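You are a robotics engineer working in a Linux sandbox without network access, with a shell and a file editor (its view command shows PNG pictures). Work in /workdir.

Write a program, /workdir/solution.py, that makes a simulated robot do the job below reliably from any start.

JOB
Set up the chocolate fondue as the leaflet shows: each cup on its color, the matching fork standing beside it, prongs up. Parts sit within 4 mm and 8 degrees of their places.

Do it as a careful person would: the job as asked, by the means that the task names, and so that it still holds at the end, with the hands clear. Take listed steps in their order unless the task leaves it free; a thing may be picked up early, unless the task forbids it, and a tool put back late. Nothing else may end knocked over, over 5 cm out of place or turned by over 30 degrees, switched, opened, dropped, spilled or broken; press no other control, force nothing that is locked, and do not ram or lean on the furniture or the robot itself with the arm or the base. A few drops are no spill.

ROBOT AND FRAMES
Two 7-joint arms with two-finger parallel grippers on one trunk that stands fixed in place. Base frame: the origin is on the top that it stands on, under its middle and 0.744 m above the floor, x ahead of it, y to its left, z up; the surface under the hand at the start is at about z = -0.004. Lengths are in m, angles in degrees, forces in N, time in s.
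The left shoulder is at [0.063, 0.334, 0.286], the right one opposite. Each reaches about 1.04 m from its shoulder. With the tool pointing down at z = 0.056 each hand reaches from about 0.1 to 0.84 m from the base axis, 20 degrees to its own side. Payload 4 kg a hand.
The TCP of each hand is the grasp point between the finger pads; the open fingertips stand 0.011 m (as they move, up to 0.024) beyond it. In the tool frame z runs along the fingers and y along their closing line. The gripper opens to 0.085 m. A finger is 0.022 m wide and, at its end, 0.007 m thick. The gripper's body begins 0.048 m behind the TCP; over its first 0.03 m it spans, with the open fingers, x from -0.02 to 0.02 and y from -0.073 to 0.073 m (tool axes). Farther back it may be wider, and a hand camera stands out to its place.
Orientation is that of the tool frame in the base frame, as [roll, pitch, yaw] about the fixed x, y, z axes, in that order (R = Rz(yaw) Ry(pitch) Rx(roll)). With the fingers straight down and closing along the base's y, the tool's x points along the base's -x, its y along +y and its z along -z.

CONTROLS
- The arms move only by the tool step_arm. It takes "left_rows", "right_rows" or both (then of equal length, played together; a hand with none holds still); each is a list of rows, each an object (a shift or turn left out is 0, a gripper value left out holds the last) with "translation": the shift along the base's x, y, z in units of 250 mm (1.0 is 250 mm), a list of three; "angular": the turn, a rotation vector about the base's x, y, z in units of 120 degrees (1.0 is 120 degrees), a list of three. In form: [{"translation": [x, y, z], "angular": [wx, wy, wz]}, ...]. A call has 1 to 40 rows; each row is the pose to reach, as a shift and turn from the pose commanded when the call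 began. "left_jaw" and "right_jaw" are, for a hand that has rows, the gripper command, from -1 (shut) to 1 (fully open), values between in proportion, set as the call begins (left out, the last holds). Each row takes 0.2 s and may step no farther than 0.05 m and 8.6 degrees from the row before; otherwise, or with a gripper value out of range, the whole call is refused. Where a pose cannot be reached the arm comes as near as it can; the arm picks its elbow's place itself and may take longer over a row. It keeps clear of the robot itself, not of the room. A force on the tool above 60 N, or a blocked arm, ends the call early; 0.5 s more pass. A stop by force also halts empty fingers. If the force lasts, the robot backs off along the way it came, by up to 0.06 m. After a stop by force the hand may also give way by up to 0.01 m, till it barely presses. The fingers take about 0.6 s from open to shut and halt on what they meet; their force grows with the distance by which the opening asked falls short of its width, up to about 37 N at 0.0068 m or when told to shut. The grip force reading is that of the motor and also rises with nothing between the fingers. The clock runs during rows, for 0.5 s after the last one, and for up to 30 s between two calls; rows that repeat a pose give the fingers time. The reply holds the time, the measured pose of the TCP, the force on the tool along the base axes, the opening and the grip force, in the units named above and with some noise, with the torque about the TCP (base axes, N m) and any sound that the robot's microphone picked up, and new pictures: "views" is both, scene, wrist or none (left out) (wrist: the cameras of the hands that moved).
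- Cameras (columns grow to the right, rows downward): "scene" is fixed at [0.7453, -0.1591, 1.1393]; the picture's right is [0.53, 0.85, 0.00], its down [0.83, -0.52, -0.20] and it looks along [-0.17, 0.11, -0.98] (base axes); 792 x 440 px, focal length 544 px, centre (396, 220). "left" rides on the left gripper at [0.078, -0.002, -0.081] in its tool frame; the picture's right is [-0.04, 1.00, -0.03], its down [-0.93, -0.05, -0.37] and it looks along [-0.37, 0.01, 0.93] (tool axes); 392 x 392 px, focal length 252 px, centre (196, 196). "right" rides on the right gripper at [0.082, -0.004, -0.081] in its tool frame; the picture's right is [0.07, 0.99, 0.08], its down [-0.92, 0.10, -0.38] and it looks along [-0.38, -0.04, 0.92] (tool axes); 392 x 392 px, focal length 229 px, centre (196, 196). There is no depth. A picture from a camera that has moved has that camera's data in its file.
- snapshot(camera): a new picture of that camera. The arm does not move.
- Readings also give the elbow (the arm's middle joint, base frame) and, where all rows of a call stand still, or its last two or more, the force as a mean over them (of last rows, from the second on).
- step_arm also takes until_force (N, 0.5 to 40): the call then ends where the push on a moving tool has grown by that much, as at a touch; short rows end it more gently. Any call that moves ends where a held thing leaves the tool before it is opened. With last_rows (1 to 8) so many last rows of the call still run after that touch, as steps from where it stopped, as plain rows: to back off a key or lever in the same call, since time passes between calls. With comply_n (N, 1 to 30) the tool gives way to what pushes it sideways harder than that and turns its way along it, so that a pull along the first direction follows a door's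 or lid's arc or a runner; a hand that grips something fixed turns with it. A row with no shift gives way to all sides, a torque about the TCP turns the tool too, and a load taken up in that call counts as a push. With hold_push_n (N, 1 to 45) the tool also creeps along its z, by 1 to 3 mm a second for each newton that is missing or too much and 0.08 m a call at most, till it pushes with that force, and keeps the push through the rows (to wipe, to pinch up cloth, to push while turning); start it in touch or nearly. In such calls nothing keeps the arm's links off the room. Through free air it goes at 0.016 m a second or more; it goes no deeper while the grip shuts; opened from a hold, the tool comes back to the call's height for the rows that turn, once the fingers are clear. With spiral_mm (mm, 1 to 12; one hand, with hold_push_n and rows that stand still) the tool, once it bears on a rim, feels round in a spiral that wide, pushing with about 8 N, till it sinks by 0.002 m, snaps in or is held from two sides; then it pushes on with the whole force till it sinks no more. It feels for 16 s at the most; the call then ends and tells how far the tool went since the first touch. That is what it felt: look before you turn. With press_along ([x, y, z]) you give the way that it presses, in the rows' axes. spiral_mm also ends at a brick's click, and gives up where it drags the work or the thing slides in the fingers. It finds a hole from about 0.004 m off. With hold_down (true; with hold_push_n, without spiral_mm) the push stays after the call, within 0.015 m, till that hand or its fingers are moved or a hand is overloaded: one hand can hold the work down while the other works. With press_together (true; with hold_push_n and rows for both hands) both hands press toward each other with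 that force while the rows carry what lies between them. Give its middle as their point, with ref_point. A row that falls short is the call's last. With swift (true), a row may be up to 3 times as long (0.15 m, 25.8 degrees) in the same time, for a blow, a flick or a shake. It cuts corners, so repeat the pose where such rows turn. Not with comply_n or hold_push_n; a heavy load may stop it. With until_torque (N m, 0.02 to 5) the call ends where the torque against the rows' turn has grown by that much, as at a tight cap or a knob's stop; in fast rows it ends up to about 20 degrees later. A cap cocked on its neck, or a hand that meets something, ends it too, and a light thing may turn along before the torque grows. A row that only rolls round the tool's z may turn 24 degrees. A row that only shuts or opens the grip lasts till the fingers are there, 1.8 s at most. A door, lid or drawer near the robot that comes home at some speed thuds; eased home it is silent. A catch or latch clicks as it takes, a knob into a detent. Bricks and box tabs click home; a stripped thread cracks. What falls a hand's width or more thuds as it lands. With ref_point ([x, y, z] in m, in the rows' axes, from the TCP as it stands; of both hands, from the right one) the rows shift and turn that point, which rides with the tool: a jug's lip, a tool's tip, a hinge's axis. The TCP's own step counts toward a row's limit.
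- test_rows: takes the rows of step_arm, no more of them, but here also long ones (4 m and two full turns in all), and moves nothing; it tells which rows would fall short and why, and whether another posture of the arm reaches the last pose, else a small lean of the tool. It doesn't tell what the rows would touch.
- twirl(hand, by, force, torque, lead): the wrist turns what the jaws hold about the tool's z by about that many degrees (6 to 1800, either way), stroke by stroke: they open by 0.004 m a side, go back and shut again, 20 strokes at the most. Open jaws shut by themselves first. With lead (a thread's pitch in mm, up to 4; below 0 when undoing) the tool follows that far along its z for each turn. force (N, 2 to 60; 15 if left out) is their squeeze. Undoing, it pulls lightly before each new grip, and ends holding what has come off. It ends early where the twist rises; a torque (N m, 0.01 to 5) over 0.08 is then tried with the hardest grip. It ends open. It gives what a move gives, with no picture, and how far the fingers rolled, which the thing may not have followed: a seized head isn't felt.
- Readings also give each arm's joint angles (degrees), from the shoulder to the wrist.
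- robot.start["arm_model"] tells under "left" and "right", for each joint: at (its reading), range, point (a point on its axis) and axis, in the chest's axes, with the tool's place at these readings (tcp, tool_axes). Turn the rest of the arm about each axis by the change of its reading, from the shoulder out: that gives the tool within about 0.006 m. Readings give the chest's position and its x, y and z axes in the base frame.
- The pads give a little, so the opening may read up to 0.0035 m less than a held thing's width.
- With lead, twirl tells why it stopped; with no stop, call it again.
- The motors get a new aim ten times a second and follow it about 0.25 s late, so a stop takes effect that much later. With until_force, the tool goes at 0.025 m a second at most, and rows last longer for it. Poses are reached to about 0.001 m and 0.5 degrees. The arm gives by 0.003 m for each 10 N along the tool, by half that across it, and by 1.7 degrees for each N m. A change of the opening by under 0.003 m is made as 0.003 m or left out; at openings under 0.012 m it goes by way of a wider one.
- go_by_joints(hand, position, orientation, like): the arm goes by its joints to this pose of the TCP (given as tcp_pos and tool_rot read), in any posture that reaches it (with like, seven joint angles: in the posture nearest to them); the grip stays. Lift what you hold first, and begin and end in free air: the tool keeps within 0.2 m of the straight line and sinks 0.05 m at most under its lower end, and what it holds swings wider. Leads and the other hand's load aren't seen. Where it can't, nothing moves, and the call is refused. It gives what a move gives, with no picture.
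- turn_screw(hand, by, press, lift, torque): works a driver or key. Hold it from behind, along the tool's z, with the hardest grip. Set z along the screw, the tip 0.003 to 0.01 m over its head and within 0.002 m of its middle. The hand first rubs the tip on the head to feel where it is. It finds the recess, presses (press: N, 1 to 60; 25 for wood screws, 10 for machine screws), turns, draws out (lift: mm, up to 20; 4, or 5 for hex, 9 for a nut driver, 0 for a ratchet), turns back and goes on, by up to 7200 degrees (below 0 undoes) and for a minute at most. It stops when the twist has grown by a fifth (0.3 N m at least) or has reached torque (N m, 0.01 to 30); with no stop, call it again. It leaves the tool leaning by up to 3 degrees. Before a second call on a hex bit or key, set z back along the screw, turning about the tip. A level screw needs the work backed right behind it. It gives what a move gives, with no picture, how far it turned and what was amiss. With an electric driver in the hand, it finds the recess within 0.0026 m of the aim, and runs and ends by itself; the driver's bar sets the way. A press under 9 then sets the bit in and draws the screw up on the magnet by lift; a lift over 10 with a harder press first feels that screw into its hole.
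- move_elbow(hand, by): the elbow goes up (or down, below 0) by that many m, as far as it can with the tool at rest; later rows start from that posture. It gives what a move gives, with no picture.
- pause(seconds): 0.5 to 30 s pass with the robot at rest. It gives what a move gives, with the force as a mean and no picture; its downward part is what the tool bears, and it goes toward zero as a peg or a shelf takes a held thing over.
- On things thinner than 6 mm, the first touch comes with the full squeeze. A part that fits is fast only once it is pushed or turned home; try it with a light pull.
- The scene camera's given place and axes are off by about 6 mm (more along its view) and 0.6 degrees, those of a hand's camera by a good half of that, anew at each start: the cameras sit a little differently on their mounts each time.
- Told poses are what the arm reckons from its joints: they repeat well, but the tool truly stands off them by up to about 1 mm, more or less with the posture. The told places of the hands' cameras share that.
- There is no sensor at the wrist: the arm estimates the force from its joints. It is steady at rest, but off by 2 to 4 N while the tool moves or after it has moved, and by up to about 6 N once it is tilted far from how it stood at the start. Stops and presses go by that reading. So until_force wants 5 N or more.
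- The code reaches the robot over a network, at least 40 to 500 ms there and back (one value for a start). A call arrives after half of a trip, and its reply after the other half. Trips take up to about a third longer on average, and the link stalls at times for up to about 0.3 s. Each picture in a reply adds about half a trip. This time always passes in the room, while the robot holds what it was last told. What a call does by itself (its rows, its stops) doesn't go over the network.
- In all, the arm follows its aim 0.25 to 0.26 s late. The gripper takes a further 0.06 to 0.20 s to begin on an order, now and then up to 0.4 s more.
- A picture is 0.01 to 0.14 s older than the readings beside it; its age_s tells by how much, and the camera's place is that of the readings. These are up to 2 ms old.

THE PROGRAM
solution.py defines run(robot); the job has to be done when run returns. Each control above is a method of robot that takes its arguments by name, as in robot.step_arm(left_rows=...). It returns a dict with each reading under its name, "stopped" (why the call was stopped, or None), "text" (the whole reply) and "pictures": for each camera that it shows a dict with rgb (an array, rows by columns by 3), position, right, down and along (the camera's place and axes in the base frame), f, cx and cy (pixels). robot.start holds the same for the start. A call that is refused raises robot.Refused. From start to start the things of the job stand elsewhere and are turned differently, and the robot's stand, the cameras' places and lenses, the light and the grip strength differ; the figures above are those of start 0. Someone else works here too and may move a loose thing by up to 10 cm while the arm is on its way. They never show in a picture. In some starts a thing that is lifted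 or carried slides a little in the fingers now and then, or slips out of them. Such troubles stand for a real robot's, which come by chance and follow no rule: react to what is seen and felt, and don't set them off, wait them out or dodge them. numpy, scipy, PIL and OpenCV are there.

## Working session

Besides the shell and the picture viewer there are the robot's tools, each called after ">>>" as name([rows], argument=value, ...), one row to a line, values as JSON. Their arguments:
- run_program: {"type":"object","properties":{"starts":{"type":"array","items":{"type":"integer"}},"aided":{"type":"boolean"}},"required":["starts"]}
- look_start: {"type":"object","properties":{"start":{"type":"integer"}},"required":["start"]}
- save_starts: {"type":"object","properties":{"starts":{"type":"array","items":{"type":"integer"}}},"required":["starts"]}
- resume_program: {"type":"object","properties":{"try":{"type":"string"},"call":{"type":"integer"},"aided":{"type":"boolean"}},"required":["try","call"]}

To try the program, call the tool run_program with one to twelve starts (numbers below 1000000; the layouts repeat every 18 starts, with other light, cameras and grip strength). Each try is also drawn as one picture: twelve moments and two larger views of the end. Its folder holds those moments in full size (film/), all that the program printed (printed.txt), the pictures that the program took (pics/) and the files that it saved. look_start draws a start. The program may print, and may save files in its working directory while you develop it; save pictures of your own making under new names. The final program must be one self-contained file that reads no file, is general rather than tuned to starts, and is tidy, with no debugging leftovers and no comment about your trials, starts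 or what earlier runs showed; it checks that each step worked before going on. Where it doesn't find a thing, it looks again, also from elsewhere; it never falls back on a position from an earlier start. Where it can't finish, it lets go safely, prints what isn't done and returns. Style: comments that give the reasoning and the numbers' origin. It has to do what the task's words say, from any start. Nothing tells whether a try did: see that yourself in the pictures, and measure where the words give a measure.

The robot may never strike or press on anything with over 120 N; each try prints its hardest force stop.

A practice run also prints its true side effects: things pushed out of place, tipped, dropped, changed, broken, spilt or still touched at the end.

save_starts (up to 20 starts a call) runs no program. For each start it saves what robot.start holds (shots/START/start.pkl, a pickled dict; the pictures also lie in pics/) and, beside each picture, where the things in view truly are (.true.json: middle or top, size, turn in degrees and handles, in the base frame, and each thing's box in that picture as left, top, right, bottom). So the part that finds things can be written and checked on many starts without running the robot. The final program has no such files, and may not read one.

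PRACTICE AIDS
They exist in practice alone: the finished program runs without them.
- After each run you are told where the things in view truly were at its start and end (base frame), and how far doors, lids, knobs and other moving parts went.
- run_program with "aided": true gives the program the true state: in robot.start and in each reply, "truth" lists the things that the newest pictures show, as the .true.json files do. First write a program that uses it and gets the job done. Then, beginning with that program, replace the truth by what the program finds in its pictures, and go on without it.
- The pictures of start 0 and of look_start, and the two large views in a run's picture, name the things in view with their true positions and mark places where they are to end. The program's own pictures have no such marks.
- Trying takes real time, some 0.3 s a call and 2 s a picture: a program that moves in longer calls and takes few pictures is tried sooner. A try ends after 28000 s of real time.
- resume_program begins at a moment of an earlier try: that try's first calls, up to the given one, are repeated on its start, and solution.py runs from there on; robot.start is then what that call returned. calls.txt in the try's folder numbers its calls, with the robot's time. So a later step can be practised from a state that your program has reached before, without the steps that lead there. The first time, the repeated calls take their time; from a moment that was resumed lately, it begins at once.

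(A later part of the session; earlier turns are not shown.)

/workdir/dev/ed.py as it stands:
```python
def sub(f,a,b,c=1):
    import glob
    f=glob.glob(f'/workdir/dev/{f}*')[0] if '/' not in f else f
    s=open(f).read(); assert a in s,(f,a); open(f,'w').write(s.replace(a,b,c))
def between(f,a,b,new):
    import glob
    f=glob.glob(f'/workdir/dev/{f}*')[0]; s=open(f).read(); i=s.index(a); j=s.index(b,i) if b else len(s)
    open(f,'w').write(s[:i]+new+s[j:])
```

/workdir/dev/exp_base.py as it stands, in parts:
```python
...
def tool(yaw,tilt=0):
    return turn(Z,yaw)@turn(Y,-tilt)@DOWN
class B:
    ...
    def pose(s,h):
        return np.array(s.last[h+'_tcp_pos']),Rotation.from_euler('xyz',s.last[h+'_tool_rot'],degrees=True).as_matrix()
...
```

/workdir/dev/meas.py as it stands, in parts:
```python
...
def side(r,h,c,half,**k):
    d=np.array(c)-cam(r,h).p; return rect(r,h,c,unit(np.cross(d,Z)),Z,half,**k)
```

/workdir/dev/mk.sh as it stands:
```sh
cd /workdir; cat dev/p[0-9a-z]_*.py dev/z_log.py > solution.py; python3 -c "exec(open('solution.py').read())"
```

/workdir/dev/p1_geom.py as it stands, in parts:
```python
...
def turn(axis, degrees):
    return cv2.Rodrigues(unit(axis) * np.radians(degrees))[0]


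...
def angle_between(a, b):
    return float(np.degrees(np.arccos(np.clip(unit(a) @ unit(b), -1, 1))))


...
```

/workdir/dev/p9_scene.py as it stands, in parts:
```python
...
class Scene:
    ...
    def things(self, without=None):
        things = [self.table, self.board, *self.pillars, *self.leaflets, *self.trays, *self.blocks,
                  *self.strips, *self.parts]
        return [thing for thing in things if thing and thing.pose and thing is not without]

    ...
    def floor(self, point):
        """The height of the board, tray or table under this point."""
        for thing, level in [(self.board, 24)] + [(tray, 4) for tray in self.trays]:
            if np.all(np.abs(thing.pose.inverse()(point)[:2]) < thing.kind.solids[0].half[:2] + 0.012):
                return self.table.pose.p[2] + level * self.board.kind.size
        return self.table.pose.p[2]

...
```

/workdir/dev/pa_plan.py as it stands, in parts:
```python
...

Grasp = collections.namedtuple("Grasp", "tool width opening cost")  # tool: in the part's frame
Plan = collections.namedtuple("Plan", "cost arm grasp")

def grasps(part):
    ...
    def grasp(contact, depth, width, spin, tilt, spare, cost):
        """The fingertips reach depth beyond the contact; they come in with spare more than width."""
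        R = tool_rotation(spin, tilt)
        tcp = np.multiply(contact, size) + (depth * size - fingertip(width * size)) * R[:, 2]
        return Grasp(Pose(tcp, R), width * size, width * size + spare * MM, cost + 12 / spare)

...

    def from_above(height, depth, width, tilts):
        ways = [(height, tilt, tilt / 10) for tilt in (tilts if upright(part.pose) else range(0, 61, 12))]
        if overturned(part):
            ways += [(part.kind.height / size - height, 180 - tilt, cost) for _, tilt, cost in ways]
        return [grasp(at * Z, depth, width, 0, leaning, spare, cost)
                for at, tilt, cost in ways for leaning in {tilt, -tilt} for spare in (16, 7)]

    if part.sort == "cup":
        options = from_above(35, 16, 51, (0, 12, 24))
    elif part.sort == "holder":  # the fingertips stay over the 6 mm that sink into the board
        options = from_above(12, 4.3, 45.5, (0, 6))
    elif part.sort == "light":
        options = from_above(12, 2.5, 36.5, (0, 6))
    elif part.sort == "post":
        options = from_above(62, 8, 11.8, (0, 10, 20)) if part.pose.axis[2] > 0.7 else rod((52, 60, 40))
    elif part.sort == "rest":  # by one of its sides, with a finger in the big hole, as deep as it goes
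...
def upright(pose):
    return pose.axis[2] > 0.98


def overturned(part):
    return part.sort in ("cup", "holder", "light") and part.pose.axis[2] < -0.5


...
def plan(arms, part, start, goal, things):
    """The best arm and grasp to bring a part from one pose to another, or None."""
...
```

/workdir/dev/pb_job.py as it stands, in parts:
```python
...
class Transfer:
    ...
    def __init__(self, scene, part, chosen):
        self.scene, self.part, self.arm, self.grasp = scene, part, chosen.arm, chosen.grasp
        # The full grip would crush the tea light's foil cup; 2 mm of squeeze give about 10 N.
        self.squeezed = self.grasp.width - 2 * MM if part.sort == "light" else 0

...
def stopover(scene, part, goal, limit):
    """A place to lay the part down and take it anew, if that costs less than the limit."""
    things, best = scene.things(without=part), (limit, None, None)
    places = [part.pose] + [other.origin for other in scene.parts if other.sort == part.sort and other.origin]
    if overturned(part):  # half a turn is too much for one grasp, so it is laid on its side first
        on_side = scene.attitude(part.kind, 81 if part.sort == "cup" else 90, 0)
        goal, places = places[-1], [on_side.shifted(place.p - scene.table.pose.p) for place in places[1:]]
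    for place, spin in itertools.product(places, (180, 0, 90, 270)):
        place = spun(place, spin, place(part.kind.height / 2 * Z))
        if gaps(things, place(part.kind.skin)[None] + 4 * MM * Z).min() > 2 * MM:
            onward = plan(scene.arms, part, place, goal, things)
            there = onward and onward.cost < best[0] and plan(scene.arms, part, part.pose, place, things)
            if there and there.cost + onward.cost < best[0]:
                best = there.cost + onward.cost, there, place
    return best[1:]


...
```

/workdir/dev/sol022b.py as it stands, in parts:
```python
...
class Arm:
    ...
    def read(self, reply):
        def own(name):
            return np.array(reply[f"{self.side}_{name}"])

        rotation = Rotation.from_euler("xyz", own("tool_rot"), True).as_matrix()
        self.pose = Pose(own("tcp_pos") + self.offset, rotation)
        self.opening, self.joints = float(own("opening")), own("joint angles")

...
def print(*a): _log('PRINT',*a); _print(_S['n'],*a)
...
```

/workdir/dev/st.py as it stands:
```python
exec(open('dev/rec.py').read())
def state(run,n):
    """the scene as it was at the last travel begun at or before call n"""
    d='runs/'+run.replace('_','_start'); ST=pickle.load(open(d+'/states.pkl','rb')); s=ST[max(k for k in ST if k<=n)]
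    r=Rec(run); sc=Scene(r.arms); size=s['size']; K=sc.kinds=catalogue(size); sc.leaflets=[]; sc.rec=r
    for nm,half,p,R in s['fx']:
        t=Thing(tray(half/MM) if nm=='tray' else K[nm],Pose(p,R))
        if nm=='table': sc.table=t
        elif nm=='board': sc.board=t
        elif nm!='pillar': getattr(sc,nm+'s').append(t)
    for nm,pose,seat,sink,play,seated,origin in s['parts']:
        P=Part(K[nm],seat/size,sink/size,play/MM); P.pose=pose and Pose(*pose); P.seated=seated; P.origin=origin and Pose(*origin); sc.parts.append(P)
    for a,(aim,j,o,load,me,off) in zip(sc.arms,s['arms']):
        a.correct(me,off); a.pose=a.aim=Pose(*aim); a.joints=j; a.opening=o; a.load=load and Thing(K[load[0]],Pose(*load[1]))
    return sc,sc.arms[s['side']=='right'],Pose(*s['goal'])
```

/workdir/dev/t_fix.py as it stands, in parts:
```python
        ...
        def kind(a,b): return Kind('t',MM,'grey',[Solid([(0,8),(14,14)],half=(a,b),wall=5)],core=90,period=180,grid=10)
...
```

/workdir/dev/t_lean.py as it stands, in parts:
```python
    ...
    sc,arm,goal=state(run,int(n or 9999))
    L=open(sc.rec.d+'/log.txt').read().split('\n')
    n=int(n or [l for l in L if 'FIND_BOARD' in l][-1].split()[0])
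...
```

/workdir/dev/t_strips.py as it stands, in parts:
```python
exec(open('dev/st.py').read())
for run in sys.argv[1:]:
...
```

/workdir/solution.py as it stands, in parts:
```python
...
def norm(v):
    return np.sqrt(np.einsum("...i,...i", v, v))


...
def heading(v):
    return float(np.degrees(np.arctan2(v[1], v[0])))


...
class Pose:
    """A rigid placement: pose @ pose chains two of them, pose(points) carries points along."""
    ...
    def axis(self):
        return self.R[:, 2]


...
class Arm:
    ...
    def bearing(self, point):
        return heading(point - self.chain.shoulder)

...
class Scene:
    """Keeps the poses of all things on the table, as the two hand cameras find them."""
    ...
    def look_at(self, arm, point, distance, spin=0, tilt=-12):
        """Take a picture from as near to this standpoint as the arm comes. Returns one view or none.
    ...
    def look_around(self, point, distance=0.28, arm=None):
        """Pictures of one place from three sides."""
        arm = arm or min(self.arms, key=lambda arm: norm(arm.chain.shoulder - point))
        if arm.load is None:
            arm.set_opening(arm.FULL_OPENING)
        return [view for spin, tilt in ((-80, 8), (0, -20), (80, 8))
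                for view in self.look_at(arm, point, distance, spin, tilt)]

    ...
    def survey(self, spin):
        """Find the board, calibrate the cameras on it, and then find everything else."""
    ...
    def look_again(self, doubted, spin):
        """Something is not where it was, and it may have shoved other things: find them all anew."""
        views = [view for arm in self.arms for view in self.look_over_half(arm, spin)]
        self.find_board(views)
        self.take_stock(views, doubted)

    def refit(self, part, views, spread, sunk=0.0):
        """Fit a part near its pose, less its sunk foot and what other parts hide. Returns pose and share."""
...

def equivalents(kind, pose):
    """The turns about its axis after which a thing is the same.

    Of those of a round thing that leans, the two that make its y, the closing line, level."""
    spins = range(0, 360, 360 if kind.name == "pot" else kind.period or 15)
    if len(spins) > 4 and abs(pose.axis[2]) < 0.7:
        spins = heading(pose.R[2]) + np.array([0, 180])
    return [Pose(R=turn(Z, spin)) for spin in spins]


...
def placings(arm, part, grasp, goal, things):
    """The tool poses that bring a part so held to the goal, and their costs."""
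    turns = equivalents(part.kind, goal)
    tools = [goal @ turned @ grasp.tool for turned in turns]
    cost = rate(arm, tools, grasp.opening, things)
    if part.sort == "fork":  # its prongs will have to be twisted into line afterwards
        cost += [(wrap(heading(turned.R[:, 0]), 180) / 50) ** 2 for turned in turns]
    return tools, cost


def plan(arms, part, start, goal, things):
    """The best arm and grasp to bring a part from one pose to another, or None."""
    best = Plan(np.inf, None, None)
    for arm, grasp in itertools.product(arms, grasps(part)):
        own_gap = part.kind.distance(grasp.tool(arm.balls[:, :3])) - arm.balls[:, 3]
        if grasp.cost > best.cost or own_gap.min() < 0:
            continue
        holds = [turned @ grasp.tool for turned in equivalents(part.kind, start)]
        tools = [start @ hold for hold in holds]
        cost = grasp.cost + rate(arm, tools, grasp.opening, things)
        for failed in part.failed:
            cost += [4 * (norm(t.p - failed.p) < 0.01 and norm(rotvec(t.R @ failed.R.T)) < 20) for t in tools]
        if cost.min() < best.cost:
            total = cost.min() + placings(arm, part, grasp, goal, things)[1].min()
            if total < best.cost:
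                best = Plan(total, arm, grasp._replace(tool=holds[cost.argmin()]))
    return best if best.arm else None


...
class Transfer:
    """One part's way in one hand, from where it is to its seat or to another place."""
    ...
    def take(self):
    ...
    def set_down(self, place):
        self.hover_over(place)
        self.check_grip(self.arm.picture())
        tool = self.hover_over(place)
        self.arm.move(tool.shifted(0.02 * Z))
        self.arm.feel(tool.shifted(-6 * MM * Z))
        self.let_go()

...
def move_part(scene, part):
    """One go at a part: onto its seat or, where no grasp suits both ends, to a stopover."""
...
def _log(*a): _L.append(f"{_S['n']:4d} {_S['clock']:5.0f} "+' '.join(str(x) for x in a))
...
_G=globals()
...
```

```bash
cd /workdir && python3 - <<'E'
exec(open('dev/ed.py').read())
between('pa','    def from_above','    if part.sort == "cup"','''    def from_above(height, depth, width, tilts):
        """However the fingers lean, their corners stay 3 mm over the floor. From below, it is mirrored."""
        ways = [(max(height, 3 + turn(Y, tilt)[2] @ (-11.5, 0, depth)), tilt, tilt / 10)
                for tilt in (tilts if upright(part.pose) else (0, 12, 24, 32, 38, 52, 58))]
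        if overturned(part):
            ways += [(part.kind.height / size - at, 180 - tilt, cost) for at, tilt, cost in ways]
        return [grasp(at * Z, depth, width, 0, leaning, spare, cost)
                for at, tilt, cost in ways for leaning in {tilt, -tilt} for spare in (16, 7)]

''')
sub('pa','''    return part.sort in ("cup", "holder", "light") and part''','''    return part.sort in DRUMS and part''')
sub('pa','''
Grasp = coll''','''DRUMS = "cup", "holder", "light"  # these can roll away and come to rest on their side or their top

Grasp = coll''')
sub('pb','''    places = [part.pose] + [other.origin for other in scene.parts if other.sort == part.sort and other.origin]
''','''    alike = DRUMS if part.sort in DRUMS else [part.sort]
    places = [part.pose] + [other.origin for other in scene.parts if other.sort in alike and other.origin]
''')
E
cat > dev/t_flip.py <<'E'
exec(open('dev/st.py').read())
for run in sys.argv[1:]:
    L=open('runs/'+run.replace('_','_start')+'/log.txt').read().split('\n')
    for k,nm in ((3,None),(6,'holder'),(7,'tea light')):
        n=int([l for l in L if ' TAKE ' in l and (nm or 'green cup') in l][0].split()[0])
        sc=state(run,n+1)[0]; p=sc.parts[k]; p.origin=p.pose; p.pose=p.pose@p.kind.end_for_end; goal=sc.board.pose@p.seat; out=[]
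        for _ in range(3):
            t=time.time(); c=plan(sc.arms,p,p.pose,goal,sc.things(without=p))
            if c and c.cost<11: out.append(f'seat {c.cost:.0f}'); break
            f,place=stopover(sc,p,goal,c.cost if c else np.inf)
            if not f: out.append(f'seat {c.cost:.0f}' if c else 'NONE'); break
            out.append(f"{f.arm.side[0]} cost {f.cost:.0f} tilt {angle_between((p.pose@f.grasp.tool).axis,-Z):.0f} to {place.p.round(2)} {angle_between(place.axis,Z):.0f} ({time.time()-t:.0f}s)"); p.pose=place
        print(run,p.kind.name,' | '.join(out),flush=True)
E
(OMP_NUM_THREADS=1 timeout 550 python3 dev/t_flip.py 029_114 029_117 > /tmp/s.txt 2>&1 &) ; OMP_NUM_THREADS=1 timeout 550 python3 dev/t_flip.py 029_110 029_119; sleep 20; cat /tmp/s.txt
```

```text
029_110 green cup r cost 13 tilt 32 to [ 0.64 -0.32  0.02] 81 (23s) | seat 10
029_110 holder r cost 8 tilt 32 to [0.63 0.16 0.02] 90 (41s) | seat 8
029_110 tea light l cost 7 tilt 24 to [0.63 0.18 0.01] 90 (34s) | seat 7
029_119 green cup r cost 9 tilt 32 to [ 0.62 -0.37  0.02] 81 (33s) | seat 7
029_119 holder l cost 7 tilt 32 to [0.61 0.37 0.02] 90 (45s) | seat 8
029_119 tea light r cost 6 tilt 24 to [ 0.62 -0.36  0.02] 90 (38s) | seat 6
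029_114 green cup r cost 10 tilt 38 to [ 0.63 -0.43  0.01] 81 (15s) | seat 8
029_114 holder r cost 7 tilt 24 to [ 0.63 -0.35  0.02] 90 (46s) | seat 10
029_114 tea light r cost 5 tilt 24 to [ 0.63 -0.35  0.01] 90 (45s) | seat 8
029_117 green cup r cost 8 tilt 38 to [ 0.67 -0.29  0.02] 81 (26s) | seat 7
029_117 holder l cost 6 tilt 32 to [0.62 0.37 0.02] 90 (39s) | seat 7
029_117 tea light l cost 6 tilt 24 to [0.62 0.35 0.02] 90 (38s) | seat 8
```

```bash
cd /workdir && cat > dev/z_flip.py <<'E'
# ---- dev: overturn some parts, take pictures, turn them back
def _flip(scene,part):
    part.origin=part.pose; e=part.kind.end_for_end; part.pose=part.pose@e
    att=Scene.attitude; Scene.attitude=lambda s,k,t,l:att(s,k,99,l-5.5) if t==81 else att(s,k,t,l)
    g=_G['gaps']; _G['gaps']=lambda t,p,r=0.:g(t,p,r)+(.006 if _sys._getframe(1).f_code.co_name=='stopover' else 0)
    try: c,place=stopover(scene,part,part.origin,np.inf)
    finally: Scene.attitude=att; _G['gaps']=g
    t=Transfer(scene,part,c); t.take(); t.set_down(place)
    scene.look_around(part.centre,.24)
    opts=[(plan(scene.arms,part,part.pose,o.origin,scene.things(without=part)),o.origin) for o in scene.parts[:8] if o.origin]
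    c,place=min([o for o in opts if o[0]],key=lambda o:o[0].cost)
    t=Transfer(scene,part,c); t.take(); t.set_down(place); part.pose=part.pose@e
    print('FLIPPED',part.kind.name)
def set_up(scene):
    scene.survey(0)
    for part in scene.parts[:4]:
        for _ in range(2):
            try: part.seated or move_part(scene,part)
            except Trouble as t: print(t); scene.look_again(part,0)
    for part in (scene.parts[6],scene.parts[7]):
        try:
            _flip(scene,part)
            part.pose=scene.refit(part,scene.look_around(part.centre,.24),(2,2,1,2,2,2))[0]
            for _ in range(4):
                if not part.seated: move_part(scene,part)
            print('BACK',part.kind.name,part.seated)
        except Trouble as t: print(part.kind.name,t); return
E
sh dev/mk.sh; cat dev/z_flip.py >> solution.py; python3 -c "import solution"
```

```text
(no output)
```

>>> run_program(starts=[110,114,117,119], aided=true)

```text
start 110: the program ran to its end; ended at 422 s after 202 calls; force stops 0; side effects: fd holder is still touched; picture: runs/031_start110/film.png
truly, at the start (base frame, m): fondue board middle [0.465, 0.021, 0.008], turned 86.0 degrees; candle holder middle [0.553, 0.275, 0.008], turned -102.0 degrees; tea light middle [0.545, 0.355, 0.008], turned -70.0 degrees; stand post middle [0.571, 0.413, 0.04], turned -120.0 degrees; stand post middle [0.506, 0.404, 0.04], turned -50.0 degrees; stand post middle [0.572, 0.453, 0.04], turned 133.0 degrees; stand post middle [0.53, 0.476, 0.04], turned 171.0 degrees; pot rest middle [0.422, 0.426, 0.011], turned -173.0 degrees; fondue pot middle [0.442, 0.31, 0.03], turned -91.0 degrees; red dipping cup middle [0.624, 0.369, 0.017], turned -58.0 degrees; red fondue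 fork middle [0.469, -0.326, 0.006], turned -93.0 degrees; orange dipping cup middle [0.64, -0.305, 0.018], turned 143.0 degrees; orange fondue fork middle [0.467, -0.213, 0.006], turned -92.0 degrees; yellow dipping cup middle [0.641, 0.44, 0.017], turned -14.0 degrees; yellow fondue fork middle [0.465, -0.406, 0.006], turned -93.0 degrees; green dipping cup middle [0.641, -0.39, 0.018], turned -39.0 degrees
truly, at the end (base frame, m): fondue board middle [0.465, 0.021, 0.008], turned 86.0 degrees; candle holder middle [0.372, 0.54, 0.313], turned -24.0 degrees; tea light middle [0.545, 0.355, 0.008], turned -70.0 degrees; stand post middle [0.571, 0.413, 0.04], turned -120.0 degrees; stand post middle [0.506, 0.404, 0.04], turned -50.0 degrees; stand post middle [0.572, 0.453, 0.04], turned 133.0 degrees; stand post middle [0.53, 0.476, 0.04], turned 171.0 degrees; pot rest middle [0.422, 0.426, 0.011], turned -173.0 degrees; fondue pot middle [0.442, 0.31, 0.03], turned -91.0 degrees; red dipping cup middle [0.396, -0.081, 0.031], turned -48.0 degrees; red fondue fork middle [0.469, -0.326, 0.006], turned -93.0 degrees; orange dipping cup middle [0.457, -0.086, 0.031], turned 154.0 degrees; orange fondue fork middle [0.467, -0.213, 0.006], turned -92.0 degrees; yellow dipping cup middle [0.519, -0.091, 0.031], turned -29.0 degrees; yellow fondue fork middle [0.465, -0.406, 0.006], turned -93.0 degrees; green dipping cup middle [0.411, 0.133, 0.031], turned 18.0 degrees
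98 the fingers did not close on it
198 holder held like this it can't be put there
202 Not done: blue cup, purple cup, holder, tea light, post, post, post, post, rest, pot, blue fork, orange fork, purple fork, green fork, yellow fork, red fork
calls 202 clock 421.8 cpu 142

start 114: the program ran to its end; ended at 332 s after 159 calls; force stops 0; side effects: fd holder is still touched; picture: runs/031_start114/film.png
truly, at the start (base frame, m): fondue board middle [0.532, -0.087, 0.003], turned 173.0 degrees; candle holder middle [0.543, 0.17, 0.003], turned 68.0 degrees; tea light middle [0.427, 0.08, -0.001], turned 7.0 degrees; stand post middle [0.573, 0.28, 0.034], turned 56.0 degrees; stand post middle [0.508, 0.298, 0.034], turned -20.0 degrees; stand post middle [0.578, 0.342, 0.034], turned 92.0 degrees; stand post middle [0.521, 0.361, 0.034], turned -35.0 degrees; pot rest middle [0.436, 0.353, 0.006], turned -104.0 degrees; fondue pot middle [0.441, 0.236, 0.024], turned -109.0 degrees; red dipping cup middle [0.633, 0.244, 0.012], turned 130.0 degrees; red fondue fork middle [0.465, -0.415, 0.001], turned -95.0 degrees; orange dipping cup middle [0.633, -0.417, 0.012], turned 15.0 degrees; orange fondue fork middle [0.485, -0.296, 0.001], turned -95.0 degrees; yellow dipping cup middle [0.642, 0.313, 0.012], turned 155.0 degrees; yellow fondue fork middle [0.458, -0.49, 0.001], turned -95.0 degrees; green dipping cup middle [0.637, -0.483, 0.012], turned -127.0 degrees
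truly, at the end (base frame, m): fondue board middle [0.532, -0.087, 0.003], turned 173.0 degrees; candle holder middle [0.371, -0.542, 0.314], turned 172.0 degrees; tea light middle [0.427, 0.08, -0.001], turned 7.0 degrees; stand post middle [0.573, 0.281, 0.034], turned 56.0 degrees; stand post middle [0.508, 0.298, 0.034], turned -20.0 degrees; stand post middle [0.578, 0.342, 0.034], turned 92.0 degrees; stand post middle [0.521, 0.361, 0.034], turned -35.0 degrees; pot rest middle [0.436, 0.353, 0.006], turned -104.0 degrees; fondue pot middle [0.441, 0.236, 0.024], turned -109.0 degrees; red dipping cup middle [0.629, -0.16, 0.025], turned 152.0 degrees; red fondue fork middle [0.465, -0.415, 0.001], turned -95.0 degrees; orange dipping cup middle [0.636, -0.1, 0.025], turned 127.0 degrees; orange fondue fork middle [0.485, -0.296, 0.001], turned -95.0 degrees; yellow dipping cup middle [0.644, -0.041, 0.025], turned 88.0 degrees; yellow fondue fork middle [0.458, -0.49, 0.001], turned -95.0 degrees; green dipping cup middle [0.422, -0.135, 0.025], turned -88.0 degrees
153 holder held like this it can't be put there
159 Not done: blue cup, purple cup, holder, tea light, post, post, post, post, rest, pot, orange fork, blue fork, yellow fork, red fork, purple fork, green fork
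calls 159 clock 331.8 cpu 109

start 117: the program ran to its end; ended at 415 s after 193 calls; force stops 0; side effects: none; picture: runs/031_start117/film.png
truly, at the start (base frame, m): fondue board middle [0.527, 0.052, 0.005], turned -7.0 degrees; candle holder middle [0.538, 0.351, 0.006], turned -87.0 degrees; tea light middle [0.528, 0.411, 0.005], turned -110.0 degrees; stand post middle [0.529, 0.464, 0.039], turned 178.0 degrees; stand post middle [0.467, 0.444, 0.039], turned -173.0 degrees; stand post middle [0.52, 0.505, 0.039], turned 163.0 degrees; stand post middle [0.479, 0.495, 0.039], turned -123.0 degrees; pot rest middle [0.369, 0.443, 0.009], turned -75.0 degrees; fondue pot middle [0.421, 0.329, 0.028], turned -83.0 degrees; red dipping cup middle [0.601, 0.431, 0.016], turned 42.0 degrees; red fondue fork middle [0.501, -0.301, 0.004], turned -86.0 degrees; orange dipping cup middle [0.665, -0.27, 0.016], turned -76.0 degrees; orange fondue fork middle [0.499, -0.182, 0.004], turned -90.0 degrees; yellow dipping cup middle [0.596, 0.521, 0.016], turned -179.0 degrees; yellow fondue fork middle [0.506, -0.376, 0.004], turned -86.0 degrees; green dipping cup middle [0.686, -0.335, 0.016], turned -118.0 degrees
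truly, at the end (base frame, m): fondue board middle [0.527, 0.052, 0.005], turned -7.0 degrees; candle holder middle [0.587, 0.429, 0.02], turned 1.0 degrees; tea light middle [0.528, 0.411, 0.005], turned -110.0 degrees; stand post middle [0.529, 0.464, 0.039], turned 178.0 degrees; stand post middle [0.467, 0.444, 0.039], turned -173.0 degrees; stand post middle [0.52, 0.505, 0.039], turned 163.0 degrees; stand post middle [0.479, 0.495, 0.039], turned -123.0 degrees; pot rest middle [0.369, 0.443, 0.009], turned -75.0 degrees; fondue pot middle [0.421, 0.329, 0.028], turned -83.0 degrees; red dipping cup middle [0.426, 0.13, 0.029], turned 49.0 degrees; red fondue fork middle [0.501, -0.301, 0.004], turned -86.0 degrees; orange dipping cup middle [0.417, 0.066, 0.029], turned 51.0 degrees; orange fondue fork middle [0.499, -0.182, 0.004], turned -90.0 degrees; yellow dipping cup middle [0.41, 0.002, 0.029], turned 84.0 degrees; yellow fondue fork middle [0.506, -0.376, 0.004], turned -86.0 degrees; green dipping cup middle [0.646, 0.101, 0.029], turned -65.0 degrees
190 holder it is no longer where it was
193 Not done: blue cup, purple cup, holder, tea light, post, post, post, post, rest, pot, blue fork, orange fork, green fork, purple fork, red fork, yellow fork
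calls 193 clock 415.2 cpu 110

start 119: the program ran to its end; ended at 316 s after 157 calls; force stops 0; side effects: fd holder is still touched; picture: runs/031_start119/film.png
truly, at the start (base frame, m): fondue board middle [0.473, 0.036, 0.006], turned 175.0 degrees; candle holder middle [0.538, 0.324, 0.006], turned -45.0 degrees; tea light middle [0.61, 0.227, 0.002], turned -67.0 degrees; stand post middle [0.529, 0.455, 0.039], turned 107.0 degrees; stand post middle [0.501, 0.421, 0.039], turned 109.0 degrees; stand post middle [0.522, 0.496, 0.039], turned 35.0 degrees; stand post middle [0.455, 0.489, 0.039], turned -94.0 degrees; pot rest middle [0.373, 0.436, 0.009], turned -80.0 degrees; fondue pot middle [0.42, 0.325, 0.028], turned -92.0 degrees; red dipping cup middle [0.609, 0.432, 0.016], turned -51.0 degrees; red fondue fork middle [0.453, -0.281, 0.003], turned -92.0 degrees; orange dipping cup middle [0.615, -0.276, 0.016], turned 18.0 degrees; orange fondue fork middle [0.464, -0.171, 0.003], turned 95.0 degrees; yellow dipping cup middle [0.576, 0.506, 0.016], turned 8.0 degrees; yellow fondue fork middle [0.451, -0.353, 0.003], turned -92.0 degrees; green dipping cup middle [0.615, -0.347, 0.016], turned 136.0 degrees
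truly, at the end (base frame, m): fondue board middle [0.473, 0.036, 0.006], turned 175.0 degrees; candle holder middle [0.367, -0.539, 0.315], turned -145.0 degrees; tea light middle [0.61, 0.227, 0.002], turned -67.0 degrees; stand post middle [0.529, 0.455, 0.039], turned 107.0 degrees; stand post middle [0.501, 0.421, 0.039], turned 109.0 degrees; stand post middle [0.522, 0.496, 0.039], turned 35.0 degrees; stand post middle [0.455, 0.489, 0.039], turned -94.0 degrees; pot rest middle [0.373, 0.436, 0.009], turned -80.0 degrees; fondue pot middle [0.42, 0.325, 0.028], turned -92.0 degrees; red dipping cup middle [0.578, -0.036, 0.029], turned -41.0 degrees; red fondue fork middle [0.453, -0.281, 0.003], turned -92.0 degrees; orange dipping cup middle [0.582, 0.026, 0.029], turned 13.0 degrees; orange fondue fork middle [0.464, -0.171, 0.003], turned 95.0 degrees; yellow dipping cup middle [0.589, 0.09, 0.029], turned -72.0 degrees; yellow fondue fork middle [0.451, -0.353, 0.003], turned -92.0 degrees; green dipping cup middle [0.358, -0.017, 0.029], turned 175.0 degrees
152 holder held like this it can't be put there
157 Not done: blue cup, purple cup, holder, tea light, post, post, post, post, rest, pot, orange fork, blue fork, yellow fork, red fork, purple fork, green fork
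calls 157 clock 316.2 cpu 96
```

```bash
cd /workdir && python3 - <<'E'
exec(open('dev/ed.py').read())
between('pa','def equivalents','    return [Pose(R=turn(Z, spin)) for spin in spins]','''def equivalents(kind, pose, grasp):
    """The turns about its axis after which a thing is the same.

    Of those of a round thing that leans, the two that make the grasp's closing line level."""
    spins = range(0, 360, 360 if kind.name == "pot" else kind.period or 15)
    if len(spins) > 4 and abs(pose.axis[2]) < 0.7:
        spins = heading(pose.R[2]) - heading(grasp.tool.R[:, 1]) + np.array([90, 270])
''')
sub('pa','equivalents(part.kind, goal)','equivalents(part.kind, goal, grasp)')
sub('pa','equivalents(part.kind, start)','equivalents(part.kind, start, grasp)')
s=open('dev/z_flip.py').read()
s=s.replace("    scene.look_around(part.centre,.24)\n","    V=scene.look_around(part.centre,.24)\n    for sp in ((12,12,0,0,0,5),(2,2,0,0,0,2)): part.pose=scene.refit(part,V,sp)[0]\n    _faces(scene,part,True)\n")
s=s.replace("            for _ in range(4):\n                if not part.seated: move_part(scene,part)\n","""            _faces(scene,part,False)
            for _ in range(4):
                if not part.seated: move_part(scene,part)
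                if not part.seated:
                    V=scene.look_around(part.centre,.24)
                    for sp in ((12,12,0,0,0,5),(2,2,0,0,0,2)): part.pose=scene.refit(part,V,sp)[0]
                    _faces(scene,part,False)
""")
s=s.replace("            _flip(scene,part)\n","            _faces(scene,part,False); _flip(scene,part)\n")
s+='''def _faces(scene,part,wrong):
    for k,pose in enumerate((part.pose,part.pose@part.kind.end_for_end)):
        lean=angle_between(pose.axis,Z); arm=min(scene.arms,key=lambda a:norm(a.chain.shoulder-part.centre))
        if lean<120:
            for spin,tilt in ([(heading(pose.axis)-arm.bearing(part.centre),33)] if lean>45 else [(0,20),(90,20)]):
                for v in scene.look_at(arm,part.centre,.17,spin,tilt):
                    _log('FACE',part.sort,int(k==wrong),*pose.p,*pose.R.ravel())
'''
open('dev/z_flip.py','w').write(s)
E
sh dev/mk.sh; cat dev/z_flip.py >> solution.py; python3 -c "import solution"
```

```text
(no output)
```

>>> run_program(starts=[110,114,117,119], aided=true)

```text
start 110: the program ran to its end; ended at 1022 s after 486 calls; force stops 0; side effects: none; picture: runs/032_start110/film.png
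truly, at the start (base frame, m): fondue board middle [0.465, 0.021, 0.008], turned 86.0 degrees; candle holder middle [0.553, 0.275, 0.008], turned -102.0 degrees; tea light middle [0.545, 0.355, 0.008], turned -70.0 degrees; stand post middle [0.571, 0.413, 0.04], turned -120.0 degrees; stand post middle [0.506, 0.404, 0.04], turned -50.0 degrees; stand post middle [0.572, 0.453, 0.04], turned 133.0 degrees; stand post middle [0.53, 0.476, 0.04], turned 171.0 degrees; pot rest middle [0.422, 0.426, 0.011], turned -173.0 degrees; fondue pot middle [0.442, 0.31, 0.03], turned -91.0 degrees; red dipping cup middle [0.624, 0.369, 0.017], turned -58.0 degrees; red fondue fork middle [0.469, -0.326, 0.006], turned -93.0 degrees; orange dipping cup middle [0.64, -0.305, 0.018], turned 143.0 degrees; orange fondue fork middle [0.467, -0.213, 0.006], turned -92.0 degrees; yellow dipping cup middle [0.641, 0.44, 0.017], turned -14.0 degrees; yellow fondue fork middle [0.465, -0.406, 0.006], turned -93.0 degrees; green dipping cup middle [0.641, -0.39, 0.018], turned -39.0 degrees
truly, at the end (base frame, m): fondue board middle [0.465, 0.021, 0.008], turned 86.0 degrees; candle holder middle [0.465, 0.02, 0.022], turned 11.0 degrees; tea light middle [0.466, 0.02, 0.03], turned -127.0 degrees; stand post middle [0.571, 0.413, 0.04], turned -120.0 degrees; stand post middle [0.506, 0.404, 0.04], turned -50.0 degrees; stand post middle [0.572, 0.453, 0.04], turned 133.0 degrees; stand post middle [0.53, 0.476, 0.04], turned 171.0 degrees; pot rest middle [0.422, 0.426, 0.011], turned -173.0 degrees; fondue pot middle [0.442, 0.31, 0.03], turned -91.0 degrees; red dipping cup middle [0.395, -0.082, 0.031], turned -48.0 degrees; red fondue fork middle [0.469, -0.326, 0.006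], turned -93.0 degrees; orange dipping cup middle [0.457, -0.086, 0.031], turned 123.0 degrees; orange fondue fork middle [0.467, -0.213, 0.006], turned -92.0 degrees; yellow dipping cup middle [0.519, -0.091, 0.031], turned -30.0 degrees; yellow fondue fork middle [0.465, -0.406, 0.006], turned -93.0 degrees; green dipping cup middle [0.412, 0.134, 0.031], turned 18.0 degrees
129 it is no longer where it was
257 FLIPPED holder
338 BACK holder True
405 FLIPPED tea light
483 BACK tea light True
486 Not done: blue cup, purple cup, post, post, post, post, rest, pot, blue fork, orange fork, purple fork, green fork, yellow fork, red fork
calls 486 clock 1021.8 cpu 237

start 114: the program ran to its end; ended at 593 s after 283 calls; force stops 0; side effects: none; picture: runs/032_start114/film.png
truly, at the start (base frame, m): fondue board middle [0.532, -0.087, 0.003], turned 173.0 degrees; candle holder middle [0.543, 0.17, 0.003], turned 68.0 degrees; tea light middle [0.427, 0.08, -0.001], turned 7.0 degrees; stand post middle [0.573, 0.28, 0.034], turned 56.0 degrees; stand post middle [0.508, 0.298, 0.034], turned -20.0 degrees; stand post middle [0.578, 0.342, 0.034], turned 92.0 degrees; stand post middle [0.521, 0.361, 0.034], turned -35.0 degrees; pot rest middle [0.436, 0.353, 0.006], turned -104.0 degrees; fondue pot middle [0.441, 0.236, 0.024], turned -109.0 degrees; red dipping cup middle [0.633, 0.244, 0.012], turned 130.0 degrees; red fondue fork middle [0.465, -0.415, 0.001], turned -95.0 degrees; orange dipping cup middle [0.633, -0.417, 0.012], turned 15.0 degrees; orange fondue fork middle [0.485, -0.296, 0.001], turned -95.0 degrees; yellow dipping cup middle [0.642, 0.313, 0.012], turned 155.0 degrees; yellow fondue fork middle [0.458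, -0.49, 0.001], turned -95.0 degrees; green dipping cup middle [0.637, -0.483, 0.012], turned -127.0 degrees
truly, at the end (base frame, m): fondue board middle [0.532, -0.087, 0.003], turned 173.0 degrees; candle holder middle [0.613, -0.417, 0.017], turned 4.0 degrees; tea light middle [0.427, 0.08, -0.001], turned 7.0 degrees; stand post middle [0.573, 0.281, 0.034], turned 56.0 degrees; stand post middle [0.508, 0.298, 0.034], turned -20.0 degrees; stand post middle [0.578, 0.342, 0.034], turned 92.0 degrees; stand post middle [0.521, 0.361, 0.034], turned -35.0 degrees; pot rest middle [0.436, 0.353, 0.006], turned -104.0 degrees; fondue pot middle [0.441, 0.236, 0.024], turned -109.0 degrees; red dipping cup middle [0.629, -0.16, 0.025], turned 152.0 degrees; red fondue fork middle [0.465, -0.415, 0.001], turned -95.0 degrees; orange dipping cup middle [0.636, -0.101, 0.025], turned 126.0 degrees; orange fondue fork middle [0.485, -0.296, 0.001], turned -95.0 degrees; yellow dipping cup middle [0.643, -0.041, 0.025], turned 88.0 degrees; yellow fondue fork middle [0.458, -0.49, 0.001], turned -95.0 degrees; green dipping cup middle [0.421, -0.135, 0.025], turned -87.0 degrees
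215 FLIPPED holder
279 holder it is no longer where it was
283 Not done: blue cup, purple cup, holder, tea light, post, post, post, post, rest, pot, orange fork, blue fork, yellow fork, red fork, purple fork, green fork
calls 283 clock 592.8 cpu 141

start 117: the program ran to its end; ended at 712 s after 327 calls; force stops 0; side effects: none; picture: runs/032_start117/film.png
truly, at the start (base frame, m): fondue board middle [0.527, 0.052, 0.005], turned -7.0 degrees; candle holder middle [0.538, 0.351, 0.006], turned -87.0 degrees; tea light middle [0.528, 0.411, 0.005], turned -110.0 degrees; stand post middle [0.529, 0.464, 0.039], turned 178.0 degrees; stand post middle [0.467, 0.444, 0.039], turned -173.0 degrees; stand post middle [0.52, 0.505, 0.039], turned 163.0 degrees; stand post middle [0.479, 0.495, 0.039], turned -123.0 degrees; pot rest middle [0.369, 0.443, 0.009], turned -75.0 degrees; fondue pot middle [0.421, 0.329, 0.028], turned -83.0 degrees; red dipping cup middle [0.601, 0.431, 0.016], turned 42.0 degrees; red fondue fork middle [0.501, -0.301, 0.004], turned -86.0 degrees; orange dipping cup middle [0.665, -0.27, 0.016], turned -76.0 degrees; orange fondue fork middle [0.499, -0.182, 0.004], turned -90.0 degrees; yellow dipping cup middle [0.596, 0.521, 0.016], turned -179.0 degrees; yellow fondue fork middle [0.506, -0.376, 0.004], turned -86.0 degrees; green dipping cup middle [0.686, -0.335, 0.016], turned -118.0 degrees
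truly, at the end (base frame, m): fondue board middle [0.527, 0.052, 0.005], turned -7.0 degrees; candle holder middle [0.596, 0.398, 0.006], turned 29.0 degrees; tea light middle [0.528, 0.411, 0.005], turned -110.0 degrees; stand post middle [0.529, 0.464, 0.039], turned 178.0 degrees; stand post middle [0.467, 0.444, 0.039], turned -173.0 degrees; stand post middle [0.52, 0.505, 0.039], turned 163.0 degrees; stand post middle [0.479, 0.495, 0.039], turned -123.0 degrees; pot rest middle [0.369, 0.443, 0.009], turned -75.0 degrees; fondue pot middle [0.421, 0.329, 0.028], turned -83.0 degrees; red dipping cup middle [0.426, 0.13, 0.029], turned 49.0 degrees; red fondue fork middle [0.501, -0.301, 0.004], turned -86.0 degrees; orange dipping cup middle [0.417, 0.066, 0.029], turned 52.0 degrees; orange fondue fork middle [0.499, -0.182, 0.004], turned -90.0 degrees; yellow dipping cup middle [0.409, 0.003, 0.029], turned 99.0 degrees; yellow fondue fork middle [0.506, -0.376, 0.004], turned -86.0 degrees; green dipping cup middle [0.645, 0.101, 0.029], turned -140.0 degrees
132 it is no longer where it was
257 FLIPPED holder
324 holder it is no longer where it was
327 Not done: blue cup, purple cup, holder, tea light, post, post, post, post, rest, pot, blue fork, orange fork, green fork, purple fork, red fork, yellow fork
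calls 327 clock 712.3 cpu 187

start 119: the program ran to its end; ended at 577 s after 277 calls; force stops 0; side effects: none; picture: runs/032_start119/film.png
truly, at the start (base frame, m): fondue board middle [0.473, 0.036, 0.006], turned 175.0 degrees; candle holder middle [0.538, 0.324, 0.006], turned -45.0 degrees; tea light middle [0.61, 0.227, 0.002], turned -67.0 degrees; stand post middle [0.529, 0.455, 0.039], turned 107.0 degrees; stand post middle [0.501, 0.421, 0.039], turned 109.0 degrees; stand post middle [0.522, 0.496, 0.039], turned 35.0 degrees; stand post middle [0.455, 0.489, 0.039], turned -94.0 degrees; pot rest middle [0.373, 0.436, 0.009], turned -80.0 degrees; fondue pot middle [0.42, 0.325, 0.028], turned -92.0 degrees; red dipping cup middle [0.609, 0.432, 0.016], turned -51.0 degrees; red fondue fork middle [0.453, -0.281, 0.003], turned -92.0 degrees; orange dipping cup middle [0.615, -0.276, 0.016], turned 18.0 degrees; orange fondue fork middle [0.464, -0.171, 0.003], turned 95.0 degrees; yellow dipping cup middle [0.576, 0.506, 0.016], turned 8.0 degrees; yellow fondue fork middle [0.451, -0.353, 0.003], turned -92.0 degrees; green dipping cup middle [0.615, -0.347, 0.016], turned 136.0 degrees
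truly, at the end (base frame, m): fondue board middle [0.473, 0.036, 0.006], turned 175.0 degrees; candle holder middle [0.583, -0.349, 0.02], turned 0.0 degrees; tea light middle [0.61, 0.227, 0.002], turned -67.0 degrees; stand post middle [0.529, 0.455, 0.039], turned 107.0 degrees; stand post middle [0.501, 0.421, 0.039], turned 109.0 degrees; stand post middle [0.522, 0.496, 0.039], turned 35.0 degrees; stand post middle [0.455, 0.489, 0.039], turned -94.0 degrees; pot rest middle [0.373, 0.436, 0.009], turned -80.0 degrees; fondue pot middle [0.42, 0.325, 0.028], turned -92.0 degrees; red dipping cup middle [0.577, -0.036, 0.029], turned -41.0 degrees; red fondue fork middle [0.453, -0.281, 0.003], turned -92.0 degrees; orange dipping cup middle [0.583, 0.027, 0.029], turned 13.0 degrees; orange fondue fork middle [0.464, -0.171, 0.003], turned 95.0 degrees; yellow dipping cup middle [0.588, 0.089, 0.029], turned -72.0 degrees; yellow fondue fork middle [0.451, -0.353, 0.003], turned -92.0 degrees; green dipping cup middle [0.358, -0.017, 0.029], turned 175.0 degrees
210 FLIPPED holder
273 holder it is no longer where it was
277 Not done: blue cup, purple cup, holder, tea light, post, post, post, post, rest, pot, orange fork, blue fork, yellow fork, red fork, purple fork, green fork
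calls 277 clock 576.6 cpu 157
```

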